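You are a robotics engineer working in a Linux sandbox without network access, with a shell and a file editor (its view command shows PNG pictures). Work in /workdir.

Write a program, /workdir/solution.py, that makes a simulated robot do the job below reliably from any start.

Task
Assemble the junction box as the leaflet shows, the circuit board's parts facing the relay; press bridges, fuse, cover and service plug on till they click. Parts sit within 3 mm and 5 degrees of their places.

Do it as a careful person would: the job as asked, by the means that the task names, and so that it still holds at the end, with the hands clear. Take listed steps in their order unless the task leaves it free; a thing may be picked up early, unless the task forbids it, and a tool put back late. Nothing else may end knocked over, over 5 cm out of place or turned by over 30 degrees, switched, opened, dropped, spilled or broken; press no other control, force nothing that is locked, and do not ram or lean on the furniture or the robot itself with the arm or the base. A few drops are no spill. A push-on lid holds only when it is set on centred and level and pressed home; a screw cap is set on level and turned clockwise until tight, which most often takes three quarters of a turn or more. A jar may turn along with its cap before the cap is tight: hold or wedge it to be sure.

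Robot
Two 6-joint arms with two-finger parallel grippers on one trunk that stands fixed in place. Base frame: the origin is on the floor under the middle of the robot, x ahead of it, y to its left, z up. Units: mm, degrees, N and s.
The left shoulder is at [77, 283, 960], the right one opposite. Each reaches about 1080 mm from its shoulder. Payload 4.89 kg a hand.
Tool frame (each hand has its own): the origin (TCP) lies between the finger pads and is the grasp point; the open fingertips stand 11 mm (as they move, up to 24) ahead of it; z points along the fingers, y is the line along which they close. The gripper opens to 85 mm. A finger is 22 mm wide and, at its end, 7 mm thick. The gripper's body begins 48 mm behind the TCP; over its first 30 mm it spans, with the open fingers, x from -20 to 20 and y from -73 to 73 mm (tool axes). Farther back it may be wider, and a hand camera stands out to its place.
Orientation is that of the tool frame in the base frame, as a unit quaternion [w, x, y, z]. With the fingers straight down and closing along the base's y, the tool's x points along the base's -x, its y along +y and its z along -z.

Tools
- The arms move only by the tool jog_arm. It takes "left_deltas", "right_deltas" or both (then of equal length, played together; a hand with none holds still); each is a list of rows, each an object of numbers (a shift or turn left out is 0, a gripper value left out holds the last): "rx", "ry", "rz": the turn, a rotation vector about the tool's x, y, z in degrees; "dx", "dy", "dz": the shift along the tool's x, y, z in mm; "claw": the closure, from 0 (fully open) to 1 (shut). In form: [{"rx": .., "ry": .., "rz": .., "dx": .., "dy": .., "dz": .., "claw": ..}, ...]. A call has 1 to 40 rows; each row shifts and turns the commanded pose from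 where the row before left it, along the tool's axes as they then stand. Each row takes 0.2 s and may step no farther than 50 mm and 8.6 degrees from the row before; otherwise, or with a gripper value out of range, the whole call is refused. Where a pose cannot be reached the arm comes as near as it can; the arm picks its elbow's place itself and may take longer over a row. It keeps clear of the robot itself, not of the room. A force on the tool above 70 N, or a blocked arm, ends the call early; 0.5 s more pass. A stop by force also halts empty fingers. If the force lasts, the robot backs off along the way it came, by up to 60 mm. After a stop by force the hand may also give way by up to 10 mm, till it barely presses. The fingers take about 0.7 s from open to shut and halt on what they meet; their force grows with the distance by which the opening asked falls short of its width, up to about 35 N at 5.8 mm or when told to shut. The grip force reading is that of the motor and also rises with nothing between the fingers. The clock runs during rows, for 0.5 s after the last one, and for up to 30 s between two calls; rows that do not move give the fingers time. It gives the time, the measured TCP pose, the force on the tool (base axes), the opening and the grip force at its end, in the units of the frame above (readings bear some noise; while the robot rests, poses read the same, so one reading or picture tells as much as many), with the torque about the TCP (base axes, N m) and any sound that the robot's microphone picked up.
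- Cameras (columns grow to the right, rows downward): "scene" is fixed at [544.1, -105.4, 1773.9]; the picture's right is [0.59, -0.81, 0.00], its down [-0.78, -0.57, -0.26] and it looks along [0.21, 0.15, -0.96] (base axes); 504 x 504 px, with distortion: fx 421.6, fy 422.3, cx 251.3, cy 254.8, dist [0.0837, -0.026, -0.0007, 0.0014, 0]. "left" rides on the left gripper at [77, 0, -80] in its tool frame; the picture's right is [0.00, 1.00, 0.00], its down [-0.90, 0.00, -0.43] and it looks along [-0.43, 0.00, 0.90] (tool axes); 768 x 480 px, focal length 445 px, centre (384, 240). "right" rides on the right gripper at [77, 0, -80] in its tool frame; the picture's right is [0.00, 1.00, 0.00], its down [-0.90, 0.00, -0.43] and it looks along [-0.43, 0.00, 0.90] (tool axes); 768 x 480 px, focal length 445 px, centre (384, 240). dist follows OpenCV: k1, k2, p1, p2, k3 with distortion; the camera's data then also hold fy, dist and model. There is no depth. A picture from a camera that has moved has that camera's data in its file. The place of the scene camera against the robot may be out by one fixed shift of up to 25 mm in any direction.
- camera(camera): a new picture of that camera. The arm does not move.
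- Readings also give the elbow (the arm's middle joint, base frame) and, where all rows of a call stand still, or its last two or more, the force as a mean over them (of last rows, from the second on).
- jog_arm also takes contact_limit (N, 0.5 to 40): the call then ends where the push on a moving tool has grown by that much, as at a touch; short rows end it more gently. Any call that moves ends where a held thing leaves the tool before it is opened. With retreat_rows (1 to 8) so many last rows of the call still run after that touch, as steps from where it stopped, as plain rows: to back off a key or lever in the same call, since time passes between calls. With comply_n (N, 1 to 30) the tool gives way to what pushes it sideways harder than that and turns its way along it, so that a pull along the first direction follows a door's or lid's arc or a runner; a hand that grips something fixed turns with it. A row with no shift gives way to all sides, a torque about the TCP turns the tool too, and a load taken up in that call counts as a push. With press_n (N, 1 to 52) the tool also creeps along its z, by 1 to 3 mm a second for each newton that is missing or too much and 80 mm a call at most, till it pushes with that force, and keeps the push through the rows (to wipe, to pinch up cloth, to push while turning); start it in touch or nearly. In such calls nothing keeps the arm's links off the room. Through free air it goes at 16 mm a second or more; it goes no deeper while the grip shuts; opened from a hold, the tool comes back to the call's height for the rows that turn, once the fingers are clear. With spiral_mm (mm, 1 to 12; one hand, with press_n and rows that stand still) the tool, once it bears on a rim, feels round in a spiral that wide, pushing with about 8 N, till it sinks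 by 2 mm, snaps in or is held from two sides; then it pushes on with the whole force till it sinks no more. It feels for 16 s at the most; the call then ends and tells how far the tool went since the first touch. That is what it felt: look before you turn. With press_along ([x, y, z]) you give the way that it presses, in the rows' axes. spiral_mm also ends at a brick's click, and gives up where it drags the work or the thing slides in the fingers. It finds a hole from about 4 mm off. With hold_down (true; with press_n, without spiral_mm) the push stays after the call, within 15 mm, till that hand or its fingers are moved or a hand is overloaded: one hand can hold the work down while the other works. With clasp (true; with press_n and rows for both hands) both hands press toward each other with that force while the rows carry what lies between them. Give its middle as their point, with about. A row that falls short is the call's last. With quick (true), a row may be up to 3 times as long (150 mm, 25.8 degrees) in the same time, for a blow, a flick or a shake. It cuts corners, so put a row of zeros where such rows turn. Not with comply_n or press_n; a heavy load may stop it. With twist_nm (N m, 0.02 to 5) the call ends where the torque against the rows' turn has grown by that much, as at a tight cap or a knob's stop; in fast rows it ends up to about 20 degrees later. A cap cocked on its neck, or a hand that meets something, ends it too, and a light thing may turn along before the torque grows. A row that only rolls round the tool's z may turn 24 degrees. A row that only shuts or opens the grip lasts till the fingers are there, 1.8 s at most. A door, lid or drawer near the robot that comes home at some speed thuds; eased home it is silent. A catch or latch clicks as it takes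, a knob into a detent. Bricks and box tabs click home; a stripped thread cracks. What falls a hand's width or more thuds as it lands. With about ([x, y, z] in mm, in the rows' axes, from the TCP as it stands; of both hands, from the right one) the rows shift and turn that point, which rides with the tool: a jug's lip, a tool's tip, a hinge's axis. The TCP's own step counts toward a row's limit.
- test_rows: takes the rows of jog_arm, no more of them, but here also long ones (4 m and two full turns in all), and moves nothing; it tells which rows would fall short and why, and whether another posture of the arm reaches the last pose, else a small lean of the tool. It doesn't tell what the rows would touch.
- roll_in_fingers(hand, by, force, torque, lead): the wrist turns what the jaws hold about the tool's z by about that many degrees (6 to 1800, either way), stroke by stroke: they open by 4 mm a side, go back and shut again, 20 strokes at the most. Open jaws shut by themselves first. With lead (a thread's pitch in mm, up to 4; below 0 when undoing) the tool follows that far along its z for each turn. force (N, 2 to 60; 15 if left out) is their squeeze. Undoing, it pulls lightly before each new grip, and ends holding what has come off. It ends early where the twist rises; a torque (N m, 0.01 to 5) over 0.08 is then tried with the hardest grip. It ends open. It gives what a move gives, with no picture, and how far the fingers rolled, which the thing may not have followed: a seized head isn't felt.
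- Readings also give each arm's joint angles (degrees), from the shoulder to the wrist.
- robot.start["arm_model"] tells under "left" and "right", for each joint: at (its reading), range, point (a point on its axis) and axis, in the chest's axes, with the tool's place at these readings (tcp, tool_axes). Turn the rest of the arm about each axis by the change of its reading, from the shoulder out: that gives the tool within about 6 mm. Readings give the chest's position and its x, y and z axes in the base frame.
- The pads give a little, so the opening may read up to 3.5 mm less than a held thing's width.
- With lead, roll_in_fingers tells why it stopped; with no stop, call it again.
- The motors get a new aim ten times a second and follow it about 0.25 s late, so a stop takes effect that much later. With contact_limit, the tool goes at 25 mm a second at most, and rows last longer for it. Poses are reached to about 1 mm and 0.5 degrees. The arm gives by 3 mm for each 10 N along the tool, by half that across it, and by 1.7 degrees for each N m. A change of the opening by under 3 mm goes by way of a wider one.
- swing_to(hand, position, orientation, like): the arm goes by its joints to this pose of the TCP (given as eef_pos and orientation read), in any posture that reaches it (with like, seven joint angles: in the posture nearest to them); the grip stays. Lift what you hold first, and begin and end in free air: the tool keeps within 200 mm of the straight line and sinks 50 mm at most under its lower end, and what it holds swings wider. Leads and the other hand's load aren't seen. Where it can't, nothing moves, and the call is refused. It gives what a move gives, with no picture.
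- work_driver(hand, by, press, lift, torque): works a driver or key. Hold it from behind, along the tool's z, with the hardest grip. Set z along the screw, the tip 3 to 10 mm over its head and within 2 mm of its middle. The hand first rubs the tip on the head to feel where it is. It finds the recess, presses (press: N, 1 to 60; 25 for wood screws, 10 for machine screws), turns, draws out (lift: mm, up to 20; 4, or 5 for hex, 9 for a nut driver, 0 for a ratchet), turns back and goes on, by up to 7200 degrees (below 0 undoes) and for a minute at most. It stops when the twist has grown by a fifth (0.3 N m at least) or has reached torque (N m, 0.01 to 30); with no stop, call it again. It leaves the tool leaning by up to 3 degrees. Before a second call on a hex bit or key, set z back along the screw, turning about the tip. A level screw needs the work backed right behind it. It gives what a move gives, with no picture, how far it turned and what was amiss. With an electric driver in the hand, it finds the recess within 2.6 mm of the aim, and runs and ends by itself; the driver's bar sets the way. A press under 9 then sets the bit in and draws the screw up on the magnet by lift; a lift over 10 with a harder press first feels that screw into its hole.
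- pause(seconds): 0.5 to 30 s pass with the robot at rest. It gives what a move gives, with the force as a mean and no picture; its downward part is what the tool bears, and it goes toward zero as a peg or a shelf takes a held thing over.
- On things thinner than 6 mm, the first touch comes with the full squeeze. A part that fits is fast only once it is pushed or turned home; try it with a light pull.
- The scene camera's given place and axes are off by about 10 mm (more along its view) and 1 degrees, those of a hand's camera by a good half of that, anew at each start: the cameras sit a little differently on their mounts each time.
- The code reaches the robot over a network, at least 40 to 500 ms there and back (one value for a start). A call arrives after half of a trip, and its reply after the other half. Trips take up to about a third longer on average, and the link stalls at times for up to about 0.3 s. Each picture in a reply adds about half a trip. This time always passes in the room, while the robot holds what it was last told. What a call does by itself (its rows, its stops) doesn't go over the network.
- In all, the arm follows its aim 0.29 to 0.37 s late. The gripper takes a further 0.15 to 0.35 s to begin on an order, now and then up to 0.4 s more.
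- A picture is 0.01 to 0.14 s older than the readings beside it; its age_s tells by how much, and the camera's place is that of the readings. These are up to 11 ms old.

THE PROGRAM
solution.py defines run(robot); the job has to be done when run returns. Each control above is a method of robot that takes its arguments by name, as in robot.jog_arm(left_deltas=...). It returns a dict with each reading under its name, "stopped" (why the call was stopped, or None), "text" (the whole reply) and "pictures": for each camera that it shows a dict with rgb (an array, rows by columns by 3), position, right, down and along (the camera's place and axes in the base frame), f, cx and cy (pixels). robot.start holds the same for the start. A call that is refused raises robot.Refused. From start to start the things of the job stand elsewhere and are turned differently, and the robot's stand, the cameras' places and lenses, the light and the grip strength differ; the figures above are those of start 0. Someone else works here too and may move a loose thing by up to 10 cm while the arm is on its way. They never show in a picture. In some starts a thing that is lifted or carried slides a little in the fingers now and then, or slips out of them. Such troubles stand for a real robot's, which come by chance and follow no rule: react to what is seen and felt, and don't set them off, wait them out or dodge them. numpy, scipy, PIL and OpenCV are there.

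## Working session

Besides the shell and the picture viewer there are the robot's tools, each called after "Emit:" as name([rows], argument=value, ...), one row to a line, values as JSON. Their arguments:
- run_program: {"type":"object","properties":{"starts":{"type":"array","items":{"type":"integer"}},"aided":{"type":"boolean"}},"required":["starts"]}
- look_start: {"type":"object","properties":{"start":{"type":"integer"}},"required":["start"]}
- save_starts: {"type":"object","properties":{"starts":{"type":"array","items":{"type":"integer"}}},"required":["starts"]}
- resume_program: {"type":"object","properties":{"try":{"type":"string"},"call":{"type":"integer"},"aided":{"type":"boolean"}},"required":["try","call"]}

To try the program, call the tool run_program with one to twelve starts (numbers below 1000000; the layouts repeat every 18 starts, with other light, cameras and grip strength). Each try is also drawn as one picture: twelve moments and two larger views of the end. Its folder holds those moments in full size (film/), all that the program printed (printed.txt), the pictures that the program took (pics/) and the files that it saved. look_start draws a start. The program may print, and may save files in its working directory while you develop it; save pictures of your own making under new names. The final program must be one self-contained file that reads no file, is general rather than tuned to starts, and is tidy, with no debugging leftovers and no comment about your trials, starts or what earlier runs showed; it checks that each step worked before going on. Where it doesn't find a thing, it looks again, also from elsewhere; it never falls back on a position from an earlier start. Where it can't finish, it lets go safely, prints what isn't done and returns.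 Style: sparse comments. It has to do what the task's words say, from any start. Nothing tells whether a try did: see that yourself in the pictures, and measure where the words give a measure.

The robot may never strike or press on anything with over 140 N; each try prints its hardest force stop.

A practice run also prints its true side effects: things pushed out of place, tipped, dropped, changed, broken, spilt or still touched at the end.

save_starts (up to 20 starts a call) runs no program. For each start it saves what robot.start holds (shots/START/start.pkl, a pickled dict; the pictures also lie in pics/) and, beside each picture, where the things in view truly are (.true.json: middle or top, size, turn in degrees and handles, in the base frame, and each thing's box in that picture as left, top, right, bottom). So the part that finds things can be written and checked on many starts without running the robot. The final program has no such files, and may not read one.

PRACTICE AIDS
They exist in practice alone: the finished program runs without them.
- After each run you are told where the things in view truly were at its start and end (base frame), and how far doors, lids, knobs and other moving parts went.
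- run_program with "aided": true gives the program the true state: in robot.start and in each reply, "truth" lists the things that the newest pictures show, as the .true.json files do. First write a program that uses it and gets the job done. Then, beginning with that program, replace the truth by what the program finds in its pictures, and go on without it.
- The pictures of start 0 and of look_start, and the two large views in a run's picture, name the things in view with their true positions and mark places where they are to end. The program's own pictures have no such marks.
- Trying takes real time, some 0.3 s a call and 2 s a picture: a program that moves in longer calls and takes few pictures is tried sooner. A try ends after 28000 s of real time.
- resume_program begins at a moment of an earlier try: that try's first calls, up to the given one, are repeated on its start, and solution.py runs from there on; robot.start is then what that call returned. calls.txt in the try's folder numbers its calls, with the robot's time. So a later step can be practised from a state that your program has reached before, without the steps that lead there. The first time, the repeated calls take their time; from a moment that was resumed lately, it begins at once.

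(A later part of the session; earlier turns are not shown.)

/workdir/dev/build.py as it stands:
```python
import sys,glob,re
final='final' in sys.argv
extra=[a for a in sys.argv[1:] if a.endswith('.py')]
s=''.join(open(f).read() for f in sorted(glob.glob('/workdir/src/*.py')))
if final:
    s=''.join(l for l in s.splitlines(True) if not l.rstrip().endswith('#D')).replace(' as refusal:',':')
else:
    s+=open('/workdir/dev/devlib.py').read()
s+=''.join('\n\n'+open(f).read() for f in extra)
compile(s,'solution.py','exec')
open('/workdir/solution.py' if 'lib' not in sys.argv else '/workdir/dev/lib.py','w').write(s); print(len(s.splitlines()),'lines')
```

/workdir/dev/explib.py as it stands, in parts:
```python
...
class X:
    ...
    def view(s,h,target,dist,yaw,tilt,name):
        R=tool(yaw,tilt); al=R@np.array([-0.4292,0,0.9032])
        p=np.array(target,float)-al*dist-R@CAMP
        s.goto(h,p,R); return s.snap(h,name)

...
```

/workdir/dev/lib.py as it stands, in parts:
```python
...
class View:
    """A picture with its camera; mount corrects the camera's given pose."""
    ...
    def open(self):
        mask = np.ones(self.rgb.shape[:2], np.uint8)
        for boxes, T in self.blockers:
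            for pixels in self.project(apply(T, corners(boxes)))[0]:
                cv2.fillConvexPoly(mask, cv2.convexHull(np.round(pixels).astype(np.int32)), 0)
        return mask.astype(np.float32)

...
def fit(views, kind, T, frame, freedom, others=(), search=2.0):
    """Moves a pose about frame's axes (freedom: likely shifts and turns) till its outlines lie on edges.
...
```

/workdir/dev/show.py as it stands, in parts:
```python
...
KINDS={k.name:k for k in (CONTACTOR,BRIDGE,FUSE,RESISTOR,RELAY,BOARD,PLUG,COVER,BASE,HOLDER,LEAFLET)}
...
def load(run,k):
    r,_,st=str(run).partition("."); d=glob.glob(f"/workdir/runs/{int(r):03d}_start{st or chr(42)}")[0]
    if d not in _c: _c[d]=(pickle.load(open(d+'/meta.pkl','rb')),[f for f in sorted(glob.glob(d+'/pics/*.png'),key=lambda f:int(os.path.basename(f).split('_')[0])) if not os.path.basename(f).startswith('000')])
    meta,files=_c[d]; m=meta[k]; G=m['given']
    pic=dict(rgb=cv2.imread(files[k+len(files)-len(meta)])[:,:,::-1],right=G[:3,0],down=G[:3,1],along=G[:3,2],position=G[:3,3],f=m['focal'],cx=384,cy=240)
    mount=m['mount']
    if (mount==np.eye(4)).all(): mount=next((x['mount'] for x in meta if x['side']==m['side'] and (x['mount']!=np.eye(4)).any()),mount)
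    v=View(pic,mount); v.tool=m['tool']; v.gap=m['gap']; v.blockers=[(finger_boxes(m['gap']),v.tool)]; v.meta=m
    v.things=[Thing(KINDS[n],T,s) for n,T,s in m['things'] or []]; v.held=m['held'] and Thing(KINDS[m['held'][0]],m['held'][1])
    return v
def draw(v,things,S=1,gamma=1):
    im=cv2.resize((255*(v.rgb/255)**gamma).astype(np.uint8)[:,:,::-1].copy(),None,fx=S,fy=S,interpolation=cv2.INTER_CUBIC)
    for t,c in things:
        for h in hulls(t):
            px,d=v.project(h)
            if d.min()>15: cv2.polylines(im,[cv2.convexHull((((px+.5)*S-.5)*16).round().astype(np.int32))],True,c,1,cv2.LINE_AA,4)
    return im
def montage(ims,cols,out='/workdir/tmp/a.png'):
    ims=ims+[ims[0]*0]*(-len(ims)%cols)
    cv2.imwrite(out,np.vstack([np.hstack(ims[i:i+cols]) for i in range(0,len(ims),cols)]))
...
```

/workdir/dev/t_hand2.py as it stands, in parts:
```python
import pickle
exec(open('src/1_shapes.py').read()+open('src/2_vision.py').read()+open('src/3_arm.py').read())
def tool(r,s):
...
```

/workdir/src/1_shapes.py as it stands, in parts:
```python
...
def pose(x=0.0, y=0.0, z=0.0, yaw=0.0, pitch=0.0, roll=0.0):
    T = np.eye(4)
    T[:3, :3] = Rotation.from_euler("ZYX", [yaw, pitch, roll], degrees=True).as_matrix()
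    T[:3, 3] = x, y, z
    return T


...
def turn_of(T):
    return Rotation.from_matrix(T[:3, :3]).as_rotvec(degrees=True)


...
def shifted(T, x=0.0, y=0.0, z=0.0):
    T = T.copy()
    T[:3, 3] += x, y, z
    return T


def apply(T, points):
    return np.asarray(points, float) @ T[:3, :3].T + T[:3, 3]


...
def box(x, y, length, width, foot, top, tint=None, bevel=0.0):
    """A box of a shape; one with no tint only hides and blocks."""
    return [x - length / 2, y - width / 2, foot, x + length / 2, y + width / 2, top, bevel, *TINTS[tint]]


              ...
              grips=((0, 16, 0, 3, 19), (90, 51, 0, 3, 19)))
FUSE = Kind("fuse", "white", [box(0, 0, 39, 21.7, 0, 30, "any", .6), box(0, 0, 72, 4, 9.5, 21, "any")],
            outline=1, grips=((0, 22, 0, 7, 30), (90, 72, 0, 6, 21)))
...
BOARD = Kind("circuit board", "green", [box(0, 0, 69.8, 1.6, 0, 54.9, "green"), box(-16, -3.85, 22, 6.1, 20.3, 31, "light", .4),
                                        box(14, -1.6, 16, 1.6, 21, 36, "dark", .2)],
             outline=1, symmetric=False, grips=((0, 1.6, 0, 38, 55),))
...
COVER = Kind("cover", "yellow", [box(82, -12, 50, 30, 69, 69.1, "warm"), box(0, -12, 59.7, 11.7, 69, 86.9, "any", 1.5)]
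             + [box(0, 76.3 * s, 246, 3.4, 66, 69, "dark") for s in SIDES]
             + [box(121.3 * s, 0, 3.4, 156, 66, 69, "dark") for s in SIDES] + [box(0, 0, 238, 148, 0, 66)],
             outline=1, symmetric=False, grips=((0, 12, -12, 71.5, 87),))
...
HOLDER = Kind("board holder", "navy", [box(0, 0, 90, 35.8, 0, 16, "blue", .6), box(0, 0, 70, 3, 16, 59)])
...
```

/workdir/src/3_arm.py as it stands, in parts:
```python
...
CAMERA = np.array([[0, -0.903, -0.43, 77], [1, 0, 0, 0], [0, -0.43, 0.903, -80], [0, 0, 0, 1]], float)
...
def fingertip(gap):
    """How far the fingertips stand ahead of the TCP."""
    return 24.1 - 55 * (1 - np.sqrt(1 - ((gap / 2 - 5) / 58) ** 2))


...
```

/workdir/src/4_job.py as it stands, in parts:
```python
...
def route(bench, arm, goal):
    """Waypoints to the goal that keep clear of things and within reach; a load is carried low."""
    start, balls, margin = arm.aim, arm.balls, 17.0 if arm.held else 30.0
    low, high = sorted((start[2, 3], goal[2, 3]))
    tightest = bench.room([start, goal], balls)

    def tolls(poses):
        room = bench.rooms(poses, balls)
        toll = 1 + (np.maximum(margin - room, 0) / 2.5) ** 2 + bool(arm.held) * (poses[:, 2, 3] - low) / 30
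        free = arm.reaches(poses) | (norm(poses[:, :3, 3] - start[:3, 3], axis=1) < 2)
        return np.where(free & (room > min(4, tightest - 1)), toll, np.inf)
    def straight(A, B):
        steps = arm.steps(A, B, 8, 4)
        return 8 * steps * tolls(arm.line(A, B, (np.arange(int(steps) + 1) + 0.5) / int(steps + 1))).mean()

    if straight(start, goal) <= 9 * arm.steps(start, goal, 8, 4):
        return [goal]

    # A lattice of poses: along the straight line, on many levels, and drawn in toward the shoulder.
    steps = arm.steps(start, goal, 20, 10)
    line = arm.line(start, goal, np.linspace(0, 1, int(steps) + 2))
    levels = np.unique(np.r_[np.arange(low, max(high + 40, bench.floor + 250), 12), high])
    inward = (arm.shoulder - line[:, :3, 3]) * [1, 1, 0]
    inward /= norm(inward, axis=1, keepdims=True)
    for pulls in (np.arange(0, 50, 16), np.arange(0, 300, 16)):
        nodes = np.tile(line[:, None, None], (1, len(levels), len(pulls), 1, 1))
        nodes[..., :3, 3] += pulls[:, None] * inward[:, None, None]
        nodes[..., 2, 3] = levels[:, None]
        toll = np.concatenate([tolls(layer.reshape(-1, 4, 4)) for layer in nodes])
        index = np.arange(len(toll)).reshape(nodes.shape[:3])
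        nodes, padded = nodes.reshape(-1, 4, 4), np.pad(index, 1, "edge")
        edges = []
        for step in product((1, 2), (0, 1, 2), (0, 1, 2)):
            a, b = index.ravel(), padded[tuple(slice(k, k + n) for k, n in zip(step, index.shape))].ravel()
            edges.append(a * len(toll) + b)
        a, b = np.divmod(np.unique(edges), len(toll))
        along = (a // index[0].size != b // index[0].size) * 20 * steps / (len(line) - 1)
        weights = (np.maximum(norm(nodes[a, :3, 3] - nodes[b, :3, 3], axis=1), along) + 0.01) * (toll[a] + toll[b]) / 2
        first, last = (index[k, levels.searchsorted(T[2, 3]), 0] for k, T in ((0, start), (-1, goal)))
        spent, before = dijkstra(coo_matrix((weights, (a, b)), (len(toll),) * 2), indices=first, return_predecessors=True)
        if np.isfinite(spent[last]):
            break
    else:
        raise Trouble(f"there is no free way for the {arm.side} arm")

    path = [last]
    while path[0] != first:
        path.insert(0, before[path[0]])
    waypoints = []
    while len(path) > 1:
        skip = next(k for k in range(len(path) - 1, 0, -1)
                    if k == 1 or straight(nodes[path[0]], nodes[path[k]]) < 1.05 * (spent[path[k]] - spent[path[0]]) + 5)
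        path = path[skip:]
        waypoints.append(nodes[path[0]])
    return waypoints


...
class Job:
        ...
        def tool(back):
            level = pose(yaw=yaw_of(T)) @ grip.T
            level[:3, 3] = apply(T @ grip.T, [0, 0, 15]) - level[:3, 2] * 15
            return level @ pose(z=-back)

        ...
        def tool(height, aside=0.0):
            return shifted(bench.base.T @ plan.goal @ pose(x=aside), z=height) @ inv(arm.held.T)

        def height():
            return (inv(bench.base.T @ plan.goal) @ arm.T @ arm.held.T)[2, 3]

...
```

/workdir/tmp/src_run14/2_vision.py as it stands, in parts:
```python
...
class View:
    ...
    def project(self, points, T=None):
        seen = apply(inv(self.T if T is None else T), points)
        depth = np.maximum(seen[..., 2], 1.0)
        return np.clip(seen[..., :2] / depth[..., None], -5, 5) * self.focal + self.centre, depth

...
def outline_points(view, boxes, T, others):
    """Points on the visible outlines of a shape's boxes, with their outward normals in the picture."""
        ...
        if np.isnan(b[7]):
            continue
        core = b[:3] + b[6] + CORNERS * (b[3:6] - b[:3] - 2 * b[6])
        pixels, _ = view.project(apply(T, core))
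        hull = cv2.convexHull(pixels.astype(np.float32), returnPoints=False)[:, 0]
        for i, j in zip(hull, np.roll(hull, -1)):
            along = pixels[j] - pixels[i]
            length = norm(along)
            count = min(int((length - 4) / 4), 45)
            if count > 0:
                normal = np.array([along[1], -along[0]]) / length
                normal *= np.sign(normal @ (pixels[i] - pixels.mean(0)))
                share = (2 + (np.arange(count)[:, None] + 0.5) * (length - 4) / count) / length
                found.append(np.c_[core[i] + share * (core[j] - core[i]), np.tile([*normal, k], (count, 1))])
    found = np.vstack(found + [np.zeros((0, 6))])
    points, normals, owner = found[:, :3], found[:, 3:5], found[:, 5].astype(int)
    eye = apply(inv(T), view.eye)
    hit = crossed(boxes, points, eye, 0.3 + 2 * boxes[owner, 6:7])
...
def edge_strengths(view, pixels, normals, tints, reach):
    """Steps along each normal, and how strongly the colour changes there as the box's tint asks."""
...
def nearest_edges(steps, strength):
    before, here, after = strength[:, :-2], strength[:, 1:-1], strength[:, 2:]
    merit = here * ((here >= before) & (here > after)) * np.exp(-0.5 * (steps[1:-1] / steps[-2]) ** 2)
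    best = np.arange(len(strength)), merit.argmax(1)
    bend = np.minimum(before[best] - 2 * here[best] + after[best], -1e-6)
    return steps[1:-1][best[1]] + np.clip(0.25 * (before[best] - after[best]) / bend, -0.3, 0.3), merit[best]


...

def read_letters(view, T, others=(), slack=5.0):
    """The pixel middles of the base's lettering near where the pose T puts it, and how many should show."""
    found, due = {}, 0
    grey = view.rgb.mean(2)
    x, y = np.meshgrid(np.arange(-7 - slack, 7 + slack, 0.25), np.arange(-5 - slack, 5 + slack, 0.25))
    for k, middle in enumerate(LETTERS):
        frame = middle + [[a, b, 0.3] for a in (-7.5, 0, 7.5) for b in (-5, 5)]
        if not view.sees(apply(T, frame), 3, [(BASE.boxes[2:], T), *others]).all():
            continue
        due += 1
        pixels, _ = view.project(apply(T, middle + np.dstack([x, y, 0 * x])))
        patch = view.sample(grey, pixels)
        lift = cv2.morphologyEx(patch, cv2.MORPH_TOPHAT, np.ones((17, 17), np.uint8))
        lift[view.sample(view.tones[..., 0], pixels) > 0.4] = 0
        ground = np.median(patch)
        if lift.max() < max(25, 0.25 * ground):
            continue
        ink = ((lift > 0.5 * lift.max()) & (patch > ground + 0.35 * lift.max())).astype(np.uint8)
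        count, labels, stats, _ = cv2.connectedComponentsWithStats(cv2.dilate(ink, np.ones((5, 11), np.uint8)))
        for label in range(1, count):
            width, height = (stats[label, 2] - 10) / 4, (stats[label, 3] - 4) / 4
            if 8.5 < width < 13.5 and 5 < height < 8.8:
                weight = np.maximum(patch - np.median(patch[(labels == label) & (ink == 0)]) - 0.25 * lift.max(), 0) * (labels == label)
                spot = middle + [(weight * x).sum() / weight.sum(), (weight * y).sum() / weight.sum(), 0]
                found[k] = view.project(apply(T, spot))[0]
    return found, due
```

```bash
cd /workdir; sed -i 's/steps = arm.steps(start, goal, 20, 10)/steps = arm.steps(start, goal, 14, 7)/; s/size) \* 20 \* steps/size) * 14 * steps/; s/17.0 if arm.held else 30.0/18.0 if arm.held else 30.0/; s/< 1.05 \* (spent/< 1.08 * (spent/' src/4_job.py; python3 dev/build.py lib
cat > dev/mk_hold.py <<'E'
from show import *
import sys
out=[]
for run in sys.argv[1:]:
    r,_,st=run.partition('.'); meta=pickle.load(open(f'/workdir/runs/{int(r):03d}_start{st}/meta.pkl','rb'))
    ref=None
    for k,m in enumerate(meta):
        if not m['held']: ref=None; continue
        kind=KINDS[m['held'][0]]; H=m['held'][1]
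        if m['gap']<0.5: continue
        tr=m['truth']; tr=tr['things'] if isinstance(tr,dict) else tr
        c=[t for t in tr if kind.name in t['name'] and 'holder' not in t['name']]
        if not c: continue
        mid=apply(m['tool']@H,kind.middle); t=min(c,key=lambda t:norm(mid-t['centre']))
        if ref is None: ref=k; n=0
        out.append(dict(run=run,k=k,ref=ref,n=n,kind=kind.name,dz=t['centre'][2]-mid[2],tilt=t['tilt'])); n+=1
pickle.dump(out,open('/workdir/tmp/hold.pkl','wb')); print(len(out),[(o['run'],o['k'],o['kind'][:4],o['n'],round(o['dz'],1)) for o in out if abs(o['dz'])>2.5])
E
cd dev; export OMP_NUM_THREADS=1; python3 mk_hold.py 13.{0,1,2,3,4,5} 14.{6,7,8,9,10,11,12,14,15,16}
cat > t_hold.py <<'E'
from show import *
import sys,collections
D=pickle.load(open('/workdir/tmp/hold.pkl','rb'))
def frame_of(v):
    F=pose(*apply(v.tool,[0,0,fingertip(v.gap)-8]),yaw=np.degrees(np.arctan2(-v.tool[0,1],v.tool[1,1]))); return F
def one(o):
    v=load(o['run'],o['k']); r=load(o['run'],o['ref']); kind=v.held.kind
    oth=lambda v:[(t.kind.boxes,t.T) for t in v.things if t.kind is not COVER and not (t.kind is kind and norm(t.middle-apply(v.tool@v.held.T,kind.middle))<25) and t.kind is not HOLDER]
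    T0,s0=fit([r],kind,r.tool@r.held.T,frame_of(r),[.8,.5,.8,0,1,0],oth(r))
    if o['n']==0: return (s0,*(inv(r.held.T)@inv(r.tool)@T0)[:3,3],0,0)
    T=v.tool@inv(r.tool)@T0; F=frame_of(v); res=[]
    for dz,free in ((0,[.4,.3,1,0,.7,0]),(-11,[.5,.3,4.5,0,1.5,0])):
        S,s=fit([v],kind,shifted(T,z=dz),F,free,oth(v)); res+=[s,(apply(S,kind.middle)-apply(T,kind.middle))[2]]
    return (s0,*res,0)
if __name__=='__main__':
    from multiprocessing import Pool
    R=Pool(2).map(one,D,8); pickle.dump(R,open('/workdir/tmp/hold_res.pkl','wb'))
    g=collections.defaultdict(list)
    for o,r in zip(D,R):
        if abs(o['dz'])>2.5: print(o['run'],o['k'],o['kind'],o['n'],round(o['dz'],1),np.round(r,2))
        else: g[o['kind'],min(o['n'],3)].append(r)
    for k in sorted(g):
        a=np.array(g[k])
        if k[1]==0: print(k,'share',np.percentile(a[:,0],[0,50]).round(2),'off',a[:,1:4].mean(0).round(1),a[:,1:4].std(0).round(1))
        else: print(k,'stay',np.percentile(a[:,1],[0,10,50]).round(2),'dz',abs(a[:,2]).max().round(1),'rival-stay',np.sort((a[:,3]-a[:,1])[abs(a[:,4])>3])[-3:].round(2))
E
python3 t_hold.py
```

```text
1363 lines
647 [('13.1', 42, 'cont', 2, np.float64(-3.4)), ('13.1', 43, 'cont', 3, np.float64(-3.0)), ('13.1', 49, 'brid', 2, np.float64(-3.4)), ('13.1', 70, 'resi', 2, np.float64(-5.7)), ('13.1', 71, 'resi', 3, np.float64(-6.3)), ('13.4', 19, 'cont', 1, np.float64(-19.7)), ('13.4', 70, 'fuse', 2, np.float64(-5.3)), ('13.4', 71, 'fuse', 3, np.float64(-5.4)), ('13.4', 76, 'fuse', 2, np.float64(-5.8)), ('13.4', 77, 'fuse', 3, np.float64(-5.5)), ('13.4', 146, 'cove', 2, np.float64(-5.0)), ('13.4', 147, 'cove', 3, np.float64(-4.7)), ('13.4', 153, 'serv', 2, np.float64(-7.0)), ('13.4', 154, 'serv', 3, np.float64(-7.6)), ('14.8', 28, 'cont', 1, np.float64(-22.4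)), ('14.8', 77, 'rela', 1, np.float64(-16.3)), ('14.8', 78, 'rela', 2, np.float64(-15.5)), ('14.8', 79, 'rela', 3, np.float64(4.9)), ('14.10', 90, 'fuse', 2, np.float64(-7.5)), ('14.10', 91, 'fuse', 3, np.float64(-7.6)), ('14.15', 77, 'rela', 1, np.float64(-15.4)), ('14.15', 78, 'rela', 2, np.float64(-14.9)), ('14.15', 79, 'rela', 3, np.float64(-15.0)), ('14.15', 107, 'cove', 2, np.float64(-4.3)), ('14.15', 108, 'cove', 3, np.float64(-4.2))]
13.1 42 contactor 2 -3.4 [ 0.93  0.78 -1.98  0.79 -2.33  0.  ]
13.1 43 contactor 3 -3.0 [ 0.93  0.67 -2.16  0.65 -2.45  0.  ]
13.1 49 bridge 2 -3.4 [ 0.95  0.85 -1.32  0.85 -1.68  0.  ]
13.1 70 resistor 2 -5.7 [ 0.7   0.52 -2.34  0.71 -5.82  0.  ]
13.1 71 resistor 3 -6.3 [ 0.7   0.4  -0.18  0.58 -5.58  0.  ]
13.4 19 contactor 1 -19.7 [  0.87   0.19   0.06   0.92 -18.4    0.  ]
13.4 70 fuse 2 -5.3 [ 0.79  0.83 -2.55  0.61 -5.05  0.  ]
13.4 71 fuse 3 -5.4 [ 0.79  0.77 -3.02  0.71 -5.31  0.  ]
13.4 76 fuse 2 -5.8 [ 0.8   0.64  0.04  0.65 -5.79  0.  ]
13.4 77 fuse 3 -5.5 [ 0.8   0.58  1.15  0.72 -6.3   0.  ]
13.4 146 cover 2 -5.0 [ 0.83  0.59 -0.21  0.76 -4.13  0.  ]
13.4 147 cover 3 -4.7 [ 0.83  0.68 -2.29  0.77 -4.15  0.  ]
13.4 153 service plug 2 -7.0 [ 0.84  0.81 -4.59  0.87 -6.2   0.  ]
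13.4 154 service plug 3 -7.6 [ 0.84  0.28  1.22  0.77 -6.96  0.  ]
14.8 28 contactor 1 -22.4 [  0.89   0.17  -0.1    0.92 -21.61   0.  ]
14.8 77 relay 1 -16.3 [  0.97   0.26   0.04   0.8  -17.97   0.  ]
14.8 78 relay 2 -15.5 [  0.97   0.25   0.03   0.64 -16.44   0.  ]
14.8 79 relay 3 4.9 [  0.97   0.62   2.95   0.18 -10.45   0.  ]
14.10 90 fuse 2 -7.5 [ 0.65  0.48 -2.37  0.77 -7.7   0.  ]
14.10 91 fuse 3 -7.6 [ 0.65  0.51 -3.27  0.71 -7.79  0.  ]
14.15 77 relay 1 -15.4 [  0.86   0.27   0.     0.9  -13.89   0.  ]
14.15 78 relay 2 -14.9 [  0.86   0.23   0.07   0.78 -12.82   0.  ]
14.15 79 relay 3 -15.0 [  0.86   0.36   2.37   0.84 -13.77   0.  ]
14.15 107 cover 2 -4.3 [ 0.91  0.83 -3.14  0.84 -3.23  0.  ]
14.15 108 cover 3 -4.2 [ 0.91  0.68 -2.34  0.83 -3.52  0.  ]
('bridge', 0) share [0.62 0.84] off [ 0.   0.  -0.3] [0.3 0.6 0.3]
('bridge', 1) stay [0.64 0.71 0.84] dz 0.6 rival-stay []
('bridge', 2) stay [0.64 0.67 0.77] dz 0.9 rival-stay []
('bridge', 3) stay [0.49 0.56 0.66] dz 0.8 rival-stay []
('circuit board', 0) share [0.29 0.47] off [-0.2  0.2  0. ] [0.2 0.5 0.2]
('circuit board', 1) stay [0.23 0.39 0.66] dz 0.7 rival-stay [-0.05 -0.05  0.04]
('circuit board', 2) stay [0.34 0.47 0.63] dz 0.9 rival-stay [0.04 0.1  0.2 ]
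('circuit board', 3) stay [0.16 0.33 0.63] dz 0.8 rival-stay [-0.05  0.07  0.21]
('contactor', 0) share [0.75 0.89] off [-0.1  0.1 -0.6] [0.7 0.6 0.3]
('contactor', 1) stay [0.74 0.78 0.87] dz 0.7 rival-stay [-0.48 -0.3  -0.23]
('contactor', 2) stay [0.6  0.77 0.85] dz 0.9 rival-stay [-0.28]
('contactor', 3) stay [0.44 0.65 0.8 ] dz 1.1 rival-stay [-0.56]
('cover', 0) share [0.75 0.84] off [ 0.3 -0.1 -0.3] [0.4 0.4 0.3]
('cover', 1) stay [0.76 0.77 0.85] dz 0.5 rival-stay []
('cover', 2) stay [0.7  0.77 0.83] dz 0.7 rival-stay []
('cover', 3) stay [0.71 0.77 0.86] dz 0.7 rival-stay [-0.27]
('fuse', 0) share [0.65 0.8 ] off [-0.1 -0.  -0.9] [0.4 0.7 0.6]
('fuse', 1) stay [0.56 0.64 0.71] dz 1.8 rival-stay [-0.19 -0.01]
('fuse', 2) stay [0.59 0.68 0.82] dz 1.9 rival-stay [-0.45 -0.34 -0.11]
('fuse', 3) stay [0.62 0.66 0.86] dz 1.5 rival-stay [-0.23 -0.1  -0.09]
('relay', 0) share [0.73 0.9 ] off [-0.1 -0.  -0.6] [0.7 0.5 0.2]
('relay', 1) stay [0.7  0.73 0.86] dz 0.5 rival-stay []
('relay', 2) stay [0.62 0.7  0.8 ] dz 1.0 rival-stay []
('relay', 3) stay [0.23 0.32 0.54] dz 1.3 rival-stay [-0.3  -0.23 -0.14]
('resistor', 0) share [0.57 0.71] off [-0.1 -0.  -0.9] [0.5 0.7 0.3]
('resistor', 1) stay [0.62 0.65 0.74] dz 1.0 rival-stay [-0.09]
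('resistor', 2) stay [0.57 0.6  0.7 ] dz 1.7 rival-stay [-0.11]
('resistor', 3) stay [0.41 0.52 0.69] dz 1.5 rival-stay [-0.12  0.25]
('service plug', 0) share [0.76 0.87] off [ 0.  -0.1 -0.6] [0.2 0.6 0.3]
('service plug', 1) stay [0.76 0.82 0.87] dz 0.8 rival-stay []
('service plug', 2) stay [0.48 0.82 0.88] dz 1.4 rival-stay []
('service plug', 3) stay [0.59 0.63 0.77] dz 0.8 rival-stay []
```

```bash
cd /workdir/dev; export OMP_NUM_THREADS=1; python3 - <<'E'
import pickle
D=pickle.load(open('/workdir/tmp/hold.pkl','rb'))
print([(o['run'],o['k']) for o in D if o['kind']=='circuit board' and o['run'] in('14.8','14.6')])
E
python3 show.py 13.4 z 68 70 14.8:86 14.8:88; python3 -c "
import cv2; a=cv2.imread('/workdir/tmp/a.png'); cv2.imwrite('/workdir/tmp/a.png',cv2.resize(a,None,fx=.75,fy=.75,interpolation=cv2.INTER_AREA))"
```

```text
[('14.6', 71), ('14.6', 72), ('14.6', 73), ('14.6', 74), ('14.8', 84), ('14.8', 85), ('14.8', 86), ('14.8', 87)]
```

View /workdir/tmp/a.png

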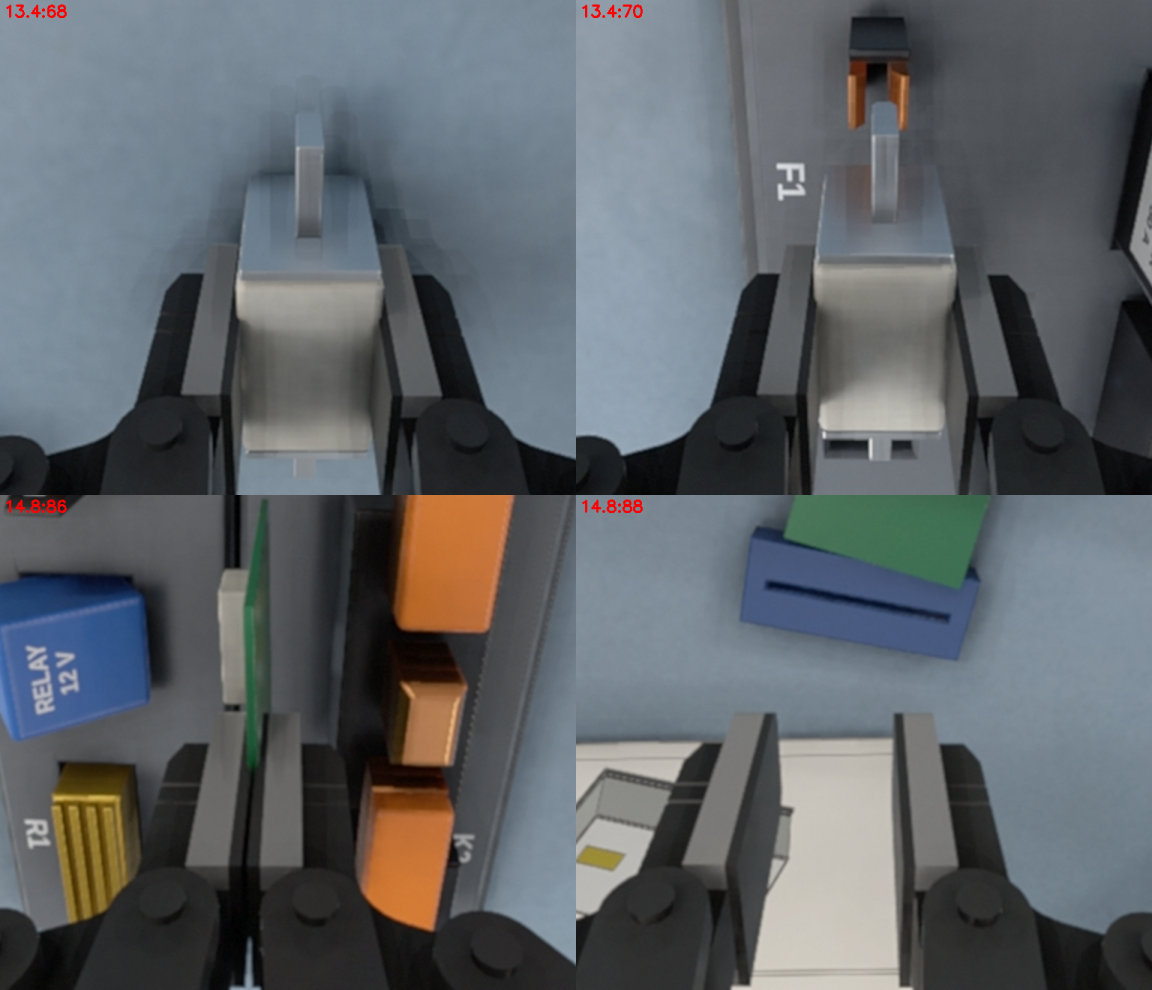

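```bash
cd /workdir; python3 - <<'E'
p='src/1_shapes.py'; s=open(p).read()
s=s.replace('''box(0, 0, 72, 4, 9.5, 21, "any")],''','''box(0, 0, 72, 4, 9.5, 21, "any"), box(0, 0, 38, 20.8, 29.9, 30, "warm")],''')
open(p,'w').write(s)
p='src/2_vision.py'; s=open(p).read()
s=s.replace('''def read_letters(''','''def level_evidence(view, kind, T, others=()):
    """The share of a shape's outline that lies on edges, counting most the edges that tell its height."""
    points, normals, owners = outline_points(view, kind.boxes, T, others)
    if len(points) < 8:
        return 0.0
    pixels, depth = view.project(apply(T, points))
    telling = abs(((view.project(apply(shifted(T, z=1), points))[0] - pixels) * normals).sum(1)) + 0.1
    pixels += normals * (owners[:, 6] * view.focal / depth)[:, None]
    offsets, merit = nearest_edges(*edge_strengths(view, pixels, normals, owners[:, 7:], 3))
    return np.average(np.clip((merit - 2) / 12, 0, 1) * np.exp(-0.5 * (offsets / 1.5) ** 2), weights=telling)


def read_letters(''')
open(p,'w').write(s)
E
python3 dev/build.py lib; cd dev; export OMP_NUM_THREADS=1
cat > t_hold.py <<'E'
from show import *
import sys,collections
D=pickle.load(open('/workdir/tmp/hold.pkl','rb'))
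DZ=np.arange(-24,6.1,.5)
def frame_of(v):
    F=pose(*apply(v.tool,[0,0,fingertip(v.gap)-8]),yaw=np.degrees(np.arctan2(-v.tool[0,1],v.tool[1,1]))); return F
def one(o):
    v=load(o['run'],o['k']); r=load(o['run'],o['ref']); kind=v.held.kind
    oth=lambda v:[(t.kind.boxes,t.T) for t in v.things if t.kind is not COVER and not (t.kind is kind and norm(t.middle-apply(v.tool@v.held.T,kind.middle))<25) and t.kind is not HOLDER]
    T0,s0=fit([r],kind,r.tool@r.held.T,frame_of(r),[.8,.5,.8,0,1,0],oth(r))
    T=v.tool@inv(r.tool)@T0
    return np.array([level_evidence(v,kind,shifted(T,z=dz),oth(v)) for dz in DZ])
if __name__=='__main__':
    from multiprocessing import Pool
    R=Pool(2).map(one,D,8); pickle.dump(R,open('/workdir/tmp/hold_res.pkl','wb'))
    g=collections.defaultdict(list)
    for o,r in zip(D,R):
        k=(r-.003*abs(DZ)).argmax(); e=DZ[k]-o['dz']; rival=r[abs(DZ-DZ[k])>3].max()
        if abs(o['dz'])>2.5 or abs(e)>2.2: print(o['run'],o['k'],o['kind'],o['n'],round(o['dz'],1),'est',DZ[k],r[k].round(2),rival.round(2),'at0',r[DZ==0].round(2),'BAD'*int(abs(e)>2.2))
        else: g[o['kind']].append((r[k],r[k]-rival,e))
    for k in sorted(g):
        a=np.array(g[k]); print(k,'best',np.percentile(a[:,0],[0,10,50]).round(2),'lead',np.percentile(a[:,1],[0,10,50]).round(2),'err',a[:,2].mean().round(1),a[:,2].std().round(1))
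E
python3 t_hold.py
```

```text
1375 lines
13.0 39 bridge 3 0.5 est -2.0 0.65 0.34 at0 [0.47] BAD
13.0 62 resistor 1 0.5 est -2.5 0.61 0.51 at0 [0.56] BAD
13.0 68 resistor 3 0.3 est -2.0 0.66 0.23 at0 [0.48] BAD
13.0 81 circuit board 1 0.8 est -5.5 0.72 0.68 at0 [0.46] BAD
13.0 82 circuit board 2 -0.2 est -3.5 0.81 0.69 at0 [0.68] BAD
13.1 42 contactor 2 -3.4 est -2.0 0.76 0.24 at0 [0.38] 
13.1 43 contactor 3 -3.0 est -2.0 0.78 0.09 at0 [0.15] 
13.1 49 bridge 2 -3.4 est -1.5 0.72 0.15 at0 [0.23] 
13.1 70 resistor 2 -5.7 est -5.0 0.71 0.45 at0 [0.14] 
13.1 71 resistor 3 -6.3 est -5.0 0.67 0.51 at0 [0.2] 
13.2 51 fuse 2 -0.9 est 1.5 0.35 0.11 at0 [0.28] BAD
13.2 71 circuit board 0 -1.1 est 3.5 0.35 0.32 at0 [0.32] BAD
13.2 73 circuit board 2 -0.3 est 3.0 0.54 0.49 at0 [0.49] BAD
13.2 74 circuit board 3 -1.1 est 2.5 0.32 0.32 at0 [0.31] BAD
13.4 19 contactor 1 -19.7 est -18.5 0.88 0.14 at0 [0.05] 
13.4 70 fuse 2 -5.3 est -3.0 0.3 0.2 at0 [0.13] BAD
13.4 71 fuse 3 -5.4 est -3.5 0.29 0.26 at0 [0.08] 
13.4 76 fuse 2 -5.8 est -3.5 0.29 0.19 at0 [0.15] BAD
13.4 77 fuse 3 -5.5 est -6.0 0.29 0.17 at0 [0.1] 
13.4 90 fuse 2 -0.8 est 2.0 0.26 0.17 at0 [0.25] BAD
13.4 125 resistor 3 -0.7 est -3.0 0.46 0.17 at0 [0.38] BAD
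13.4 146 cover 2 -5.0 est -4.5 0.42 0.34 at0 [0.23] 
13.4 147 cover 3 -4.7 est -1.5 0.44 0.45 at0 [0.17] BAD
13.4 153 service plug 2 -7.0 est -6.5 0.86 0.17 at0 [0.01] 
13.4 154 service plug 3 -7.6 est -7.5 0.84 0.32 at0 [0.03] 
14.6 71 circuit board 0 -0.9 est 2.5 0.43 0.41 at0 [0.4] BAD
14.6 73 circuit board 2 -0.2 est -5.0 0.71 0.68 at0 [0.67] BAD
14.6 74 circuit board 3 -0.9 est 6.0 0.34 0.32 at0 [0.29] BAD
14.7 46 bridge 3 -0.5 est -24.0 0.36 0.32 at0 [0.04] BAD
14.8 28 contactor 1 -22.4 est -21.0 0.78 0.07 at0 [0.04] 
14.8 77 relay 1 -16.3 est -17.0 0.62 0.28 at0 [0.02] 
14.8 78 relay 2 -15.5 est -16.5 0.54 0.16 at0 [0.01] 
14.8 79 relay 3 4.9 est 3.0 0.65 0.02 at0 [0.02] 
14.8 85 circuit board 1 0.4 est 3.0 0.58 0.51 at0 [0.52] BAD
14.8 86 circuit board 2 0.3 est 6.0 0.47 0.34 at0 [0.18] BAD
14.8 87 circuit board 3 1.1 est 4.0 0.59 0.5 at0 [0.46] BAD
14.9 57 contactor 3 -1.1 est 3.0 0.38 0.09 at0 [0.17] BAD
14.9 71 bridge 3 -0.8 est -6.5 0.23 0.11 at0 [0.02] BAD
14.9 98 circuit board 1 -0.8 est 3.0 0.56 0.51 at0 [0.52] BAD
14.10 52 bridge 3 -0.3 est 2.0 0.24 0.21 at0 [0.16] BAD
14.10 90 fuse 2 -7.5 est -5.0 0.39 0.21 at0 [0.07] BAD
14.10 91 fuse 3 -7.6 est -5.0 0.4 0.17 at0 [0.1] BAD
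14.10 96 fuse 2 -1.0 est 2.0 0.41 0.16 at0 [0.18] BAD
14.10 97 fuse 3 -0.5 est 2.0 0.34 0.24 at0 [0.17] BAD
14.10 132 service plug 2 -0.9 est 1.5 0.55 0.2 at0 [0.22] BAD
14.10 133 service plug 3 -0.6 est 2.0 0.43 0.26 at0 [0.07] BAD
14.11 22 contactor 2 -1.5 est 1.5 0.65 0.18 at0 [0.45] BAD
14.11 29 contactor 2 -1.4 est 3.5 0.57 0.28 at0 [0.28] BAD
14.11 36 bridge 2 -2.0 est 1.5 0.64 0.21 at0 [0.12] BAD
14.11 37 bridge 3 -1.2 est 1.5 0.53 0.34 at0 [0.24] BAD
14.11 43 bridge 2 -1.2 est 2.0 0.49 0.18 at0 [0.16] BAD
14.11 57 resistor 2 -1.7 est 1.0 0.49 0.21 at0 [0.26] BAD
14.11 58 resistor 3 -1.1 est 6.0 0.54 0.5 at0 [0.2] BAD
14.11 99 service plug 1 -1.2 est 1.0 0.77 0.21 at0 [0.54] BAD
14.11 115 service plug 3 -1.4 est 1.5 0.69 0.25 at0 [0.35] BAD
14.12 71 resistor 3 -0.2 est -3.5 0.4 0.25 at0 [0.25] BAD
14.15 22 contactor 2 -1.0 est 2.0 0.68 0.2 at0 [0.5] BAD
14.15 30 contactor 3 0.1 est 4.0 0.59 0.13 at0 [0.04] BAD
14.15 44 bridge 3 -0.5 est 5.0 0.32 0.13 at0 [0.13] BAD
14.15 77 relay 1 -15.4 est -13.0 0.79 0.1 at0 [0.03] BAD
14.15 78 relay 2 -14.9 est -13.0 0.66 0.19 at0 [0.03] 
14.15 79 relay 3 -15.0 est -13.5 0.66 0.12 at0 [0.06] 
14.15 101 circuit board 3 -1.2 est 1.5 0.7 0.46 at0 [0.52] BAD
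14.15 107 cover 2 -4.3 est -3.0 0.6 0.29 at0 [0.2] 
14.15 108 cover 3 -4.2 est -3.0 0.6 0.28 at0 [0.23] 
14.16 37 bridge 3 -0.2 est 3.0 0.21 0.21 at0 [0.17] BAD
bridge best [0.2  0.42 0.72] lead [0.03 0.16 0.51] err 0.2 0.7
circuit board best [0.34 0.49 0.68] lead [-0.04  0.03  0.19] err 0.2 1.0
contactor best [0.24 0.64 0.85] lead [0.06 0.39 0.64] err 0.6 0.6
cover best [0.42 0.55 0.76] lead [0.04 0.16 0.39] err 0.4 0.7
fuse best [0.23 0.28 0.33] lead [0.04 0.09 0.19] err 0.3 0.7
relay best [0.16 0.53 0.85] lead [0.15 0.45 0.77] err 0.6 0.6
resistor best [0.37 0.55 0.65] lead [0.11 0.22 0.35] err 0.2 0.7
service plug best [0.46 0.69 0.89] lead [0.13 0.5  0.72] err 0.5 0.6
```

```bash
cd /workdir/dev; export OMP_NUM_THREADS=1; python3 - <<'E'
from show import *
meta=pickle.load(open('/workdir/runs/014_start11/meta.pkl','rb'))
for side in ('left','right'):
    M=[(k,inv(m['tool'])@m['given']) for k,m in enumerate(meta) if m['side']==side]
    P=np.array([np.r_[T[:3,3],turn_of(inv(CAMERA)@T)] for k,T in M]); med=np.median(P,0)
    print(side,med,P.std(0)); print([(k,(p-med).round(1).tolist()) for (k,_),p in zip(M,P) if abs(p-med)[:3].max()>.7][:14])
s=pickle.load(open('/workdir/shots/11/start.pkl','rb'))
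print({k:(v if k not in('rgb',) else 0) for k,v in s['pictures']['right'].items()}, s['right_eef_pos'],s['right_orientation'])
E
grep -n -A3 -B3 'camera' ../runs/014_start11/calls.txt | sed -n 150,160p | cut -c1-200
```

```text
left [ 76.96   0.23 -79.88  -0.03   0.04   0.02] [0.32 0.22 0.18 0.06 0.06 0.04]
[(15, [0.1, -0.8, 0.3, 0.0, -0.1, 0.0])]
right [ 76.76   0.51 -80.26  -0.08   0.     0.03] [0.43 0.35 0.24 0.04 0.06 0.05]
[(9, [0.9, 0.1, 0.2, 0.1, 0.0, 0.0]), (10, [0.6, -1.2, 0.2, 0.1, 0.1, -0.0]), (12, [0.1, -1.0, 0.1, 0.0, -0.1, -0.1]), (28, [0.7, -0.0, -0.0, 0.1, 0.0, 0.0]), (35, [0.8, 0.1, -0.1, 0.1, 0.0, 0.1]), (54, [0.7, -0.1, -0.1, -0.0, 0.0, 0.1]), (86, [-0.0, 0.1, 1.3, 0.1, 0.1, 0.0]), (100, [-0.3, 2.0, -0.4, -0.1, -0.1, -0.1])]
{'position': array([ 392.9, -362.1, 1075.5]), 'right': array([0., 1., 0.]), 'down': array([ 0.9 , -0.  ,  0.43]), 'along': array([ 0.43,  0.  , -0.9 ]), 'f': 445.0, 'cx': 384.0, 'cy': 240.0, 'age_s': 0.021, 'rgb': 0} [470.0, -363.0, 995.1] [0.0, 0.0, 1.0, 0.0]
150-150 315.0 s jog_arm
151-151 316.5 s jog_arm
152:152 316.6 s camera
153-153 321.0 s jog_arm
154:154 321.2 s camera
155-155 323.8 s jog_arm
156-156 326.1 s jog_arm
157-157 327.0 s swing_to
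158:158 327.2 s camera
159-159 329.4 s jog_arm
160-160 330.9 s jog_arm
```

```bash
cd /workdir/dev; export OMP_NUM_THREADS=1; python3 - <<'E'
s=open('show.py').read()
s=s.replace("v=View(pic,mount); v.tool=m['tool'];","C=np.median([inv(x['tool'])@x['given'] for x in meta if x['side']==m['side']],0); v=View(pic,mount); v.tool=G@inv(C);")
open('show.py','w').write(s)
E
python3 t_hold.py | grep -v '[0-9]\] $'
```

```text
13.0 81 circuit board 1 0.8 est -2.0 0.78 0.66 at0 [0.72] BAD
13.2 71 circuit board 0 -1.1 est 3.5 0.34 0.33 at0 [0.32] BAD
13.2 73 circuit board 2 -0.3 est 2.0 0.53 0.49 at0 [0.51] BAD
13.2 74 circuit board 3 -1.1 est 2.5 0.34 0.31 at0 [0.32] BAD
13.3 66 relay 3 0.1 est 2.5 0.48 0.08 at0 [0.37] BAD
13.4 70 fuse 2 -5.3 est -3.0 0.3 0.21 at0 [0.12] BAD
13.4 71 fuse 3 -5.4 est -3.0 0.3 0.17 at0 [0.08] BAD
13.5 58 resistor 3 -0.8 est -3.0 0.67 0.39 at0 [0.63] BAD
14.6 71 circuit board 0 -0.9 est 2.5 0.43 0.43 at0 [0.4] BAD
14.6 72 circuit board 1 -0.1 est -8.5 0.64 0.6 at0 [0.5] BAD
14.6 73 circuit board 2 -0.2 est -7.5 0.69 0.64 at0 [0.59] BAD
14.6 74 circuit board 3 -0.9 est 6.0 0.46 0.45 at0 [0.44] BAD
14.10 95 fuse 1 -0.8 est 2.0 0.29 0.15 at0 [0.28] BAD
14.10 96 fuse 2 -1.0 est 2.0 0.41 0.16 at0 [0.19] BAD
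14.10 97 fuse 3 -0.5 est 2.0 0.33 0.24 at0 [0.21] BAD
14.12 71 resistor 3 -0.2 est -3.0 0.6 0.41 at0 [0.58] BAD
14.15 78 relay 2 -14.9 est -12.5 0.67 0.15 at0 [0.03] BAD
bridge best [0.28 0.55 0.78] lead [0.05 0.34 0.58] err 0.2 0.7
circuit board best [0.49 0.55 0.7 ] lead [-0.01  0.06  0.19] err 0.4 0.7
contactor best [0.36 0.67 0.89] lead [0.16 0.42 0.7 ] err 0.6 0.6
cover best [0.72 0.8  0.85] lead [0.36 0.38 0.47] err 0.3 0.6
fuse best [0.26 0.28 0.35] lead [0.02 0.1  0.2 ] err 0.4 0.6
relay best [0.15 0.57 0.89] lead [0.14 0.51 0.83] err 0.5 0.5
resistor best [0.54 0.59 0.69] lead [0.21 0.27 0.34] err 0.2 0.6
service plug best [0.78 0.84 0.93] lead [0.47 0.62 0.74] err 0.6 0.4
```

```bash
cd /workdir/dev; export OMP_NUM_THREADS=1; cat > t_pts.py <<'E'
from show import *
ims=[]
for a in sys.argv[1:]:
    run,k=a.split(':'); v=load(run,int(k)); kind=v.held.kind; T=v.tool@v.held.T
    im=draw(v,[],3,.8)
    P,N,O=outline_points(v,kind.boxes,T,[]); px,d=v.project(apply(T,P)); px+=N*(O[:,6]*v.focal/d)[:,None]
    off,mer=nearest_edges(*edge_strengths(v,px,N,O[:,7:],3))
    for p,n,o,m in zip(px,N,off,mer):
        cv2.circle(im,tuple(((p+.5)*3).astype(int)),1,(0,0,255),-1)
        if m>4: cv2.circle(im,tuple(((p+n*o+.5)*3).astype(int)),1,(0,255,0),-1)
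    ims.append(im[400:1200,1152-190:1152+190].copy())
montage(ims,len(ims))
E
python3 t_pts.py 14.10:94 14.6:71 14.6:72 13.2:73
```

```text
(no output)
```

View /workdir/tmp/a.png

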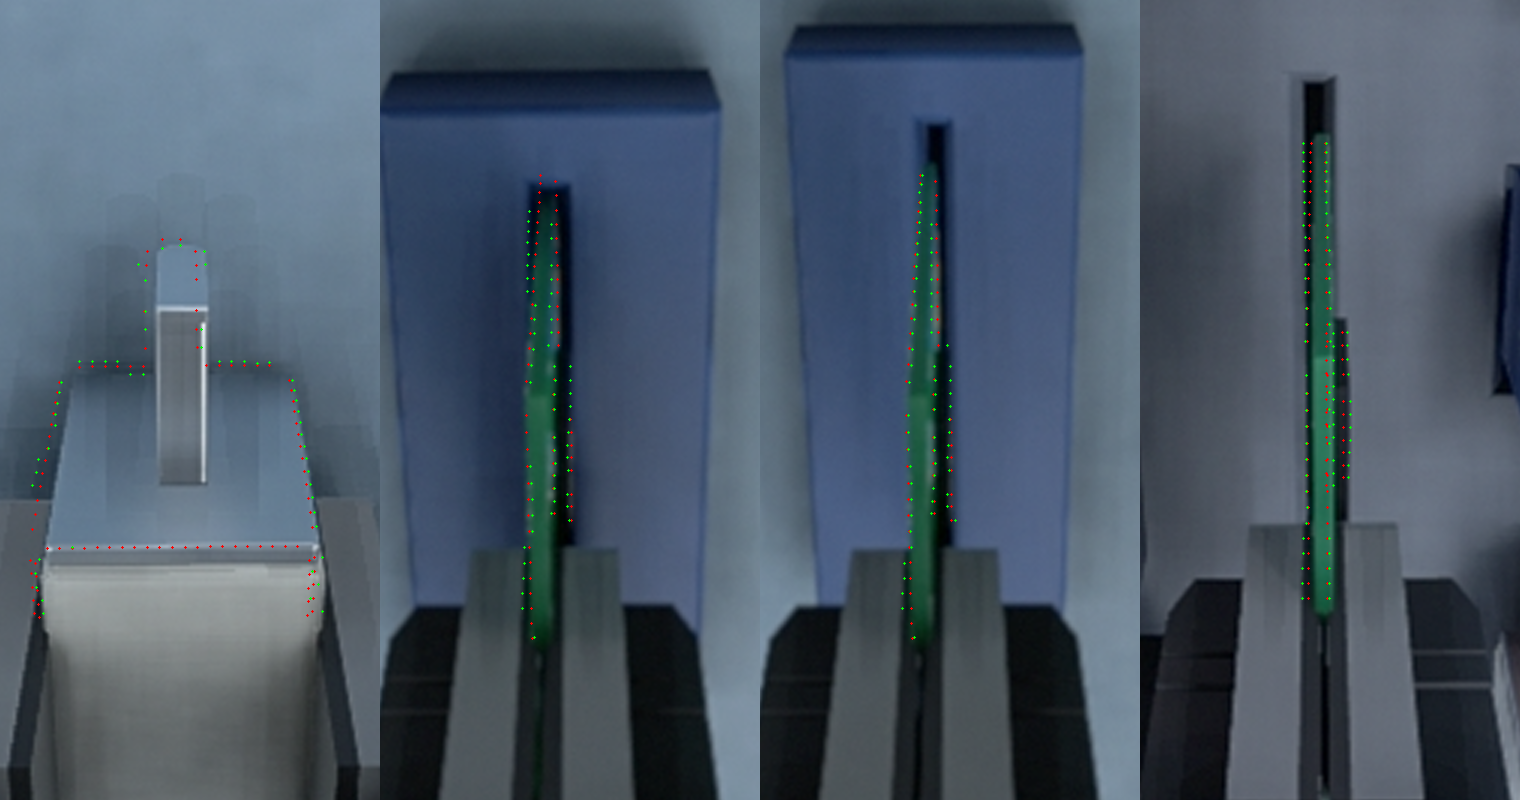

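```bash
cd /workdir; python3 - <<'E'
p='src/1_shapes.py'; s=open(p).read()
s=s.replace('box(0, 0, 38, 20.8, 29.9, 30, "warm")','box(0, 0, 35.6, 21, 29.9, 30, "warm")').replace('21, 36, "dark", .2)','21, 36)')
open(p,'w').write(s)
p='src/2_vision.py'; s=open(p).read()
s=s.replace("count = min(int((length - 4) / 4), 45)\n            if count > 0:","count = int(np.clip((length - 4) / 4, 1, 45))\n            if length > 3:")
s=s.replace("* normals).sum(1)) + 0.1\n","* normals).sum(1)) ** 2 + 0.002\n").replace("np.clip((merit - 2) / 12, 0, 1) * np.exp","np.clip((merit - 2) / 10, 0, 1) * np.exp")
open(p,'w').write(s)
E
python3 dev/build.py lib; cd dev; export OMP_NUM_THREADS=1; python3 t_hold.py | grep -v '[0-9]\] $'
```

```text
1375 lines
13.0 81 circuit board 1 0.8 est -3.0 0.71 0.48 at0 [0.47] BAD
13.0 82 circuit board 2 -0.2 est -2.5 0.64 0.48 at0 [0.53] BAD
13.1 63 fuse 2 -1.1 est 1.5 0.32 0.21 at0 [0.26] BAD
13.1 83 circuit board 0 -0.0 est 3.0 0.92 0.75 at0 [0.86] BAD
13.2 71 circuit board 0 -1.1 est 6.0 0.9 0.33 at0 [0.09] BAD
13.2 74 circuit board 3 -1.1 est 1.5 0.41 0.4 at0 [0.4] BAD
13.3 66 relay 3 0.1 est 2.5 0.53 0.08 at0 [0.43] BAD
13.4 70 fuse 2 -5.3 est -3.0 0.3 0.21 at0 [0.1] BAD
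13.4 71 fuse 3 -5.4 est -3.0 0.31 0.17 at0 [0.03] BAD
13.4 154 service plug 3 -7.6 est -7.0 0.84 0.34 at0 [0.] 
13.5 73 circuit board 3 -0.9 est -11.5 0.8 0.74 at0 [0.74] BAD
14.6 71 circuit board 0 -0.9 est 5.0 0.28 0.19 at0 [0.18] BAD
14.6 72 circuit board 1 -0.1 est -8.0 0.22 0.2 at0 [0.18] BAD
14.6 73 circuit board 2 -0.2 est -8.0 0.28 0.24 at0 [0.21] BAD
14.8 77 relay 1 -16.3 est -16.0 0.77 0.19 at0 [0.] 
14.8 78 relay 2 -15.5 est -16.0 0.66 0.12 at0 [0.] 
14.9 97 circuit board 0 -1.2 est 3.5 0.4 0.08 at0 [0.05] BAD
14.9 98 circuit board 1 -0.8 est -21.5 0.11 0.06 at0 [0.03] BAD
14.10 95 fuse 1 -0.8 est 2.0 0.25 0.16 at0 [0.24] BAD
14.10 96 fuse 2 -1.0 est 2.0 0.34 0.15 at0 [0.18] BAD
14.10 97 fuse 3 -0.5 est 2.0 0.29 0.23 at0 [0.2] BAD
14.15 77 relay 1 -15.4 est -13.5 0.84 0.03 at0 [0.] 
14.15 78 relay 2 -14.9 est -12.5 0.73 0.18 at0 [0.] BAD
bridge best [0.2  0.59 0.91] lead [0.11 0.39 0.84] err 0.2 0.7
circuit board best [0.06 0.58 0.84] lead [-0.01  0.07  0.43] err 0.5 0.6
contactor best [0.27 0.69 0.94] lead [0.09 0.41 0.8 ] err 0.6 0.6
cover best [0.69 0.79 0.86] lead [0.31 0.39 0.5 ] err 0.3 0.6
fuse best [0.25 0.27 0.3 ] lead [-0.01  0.09  0.18] err 0.3 0.6
relay best [0.18 0.65 0.96] lead [0.17 0.61 0.94] err 0.5 0.5
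resistor best [0.51 0.55 0.65] lead [0.09 0.27 0.42] err 0.2 0.6
service plug best [0.82 0.87 0.95] lead [0.68 0.74 0.86] err 0.6 0.4
```

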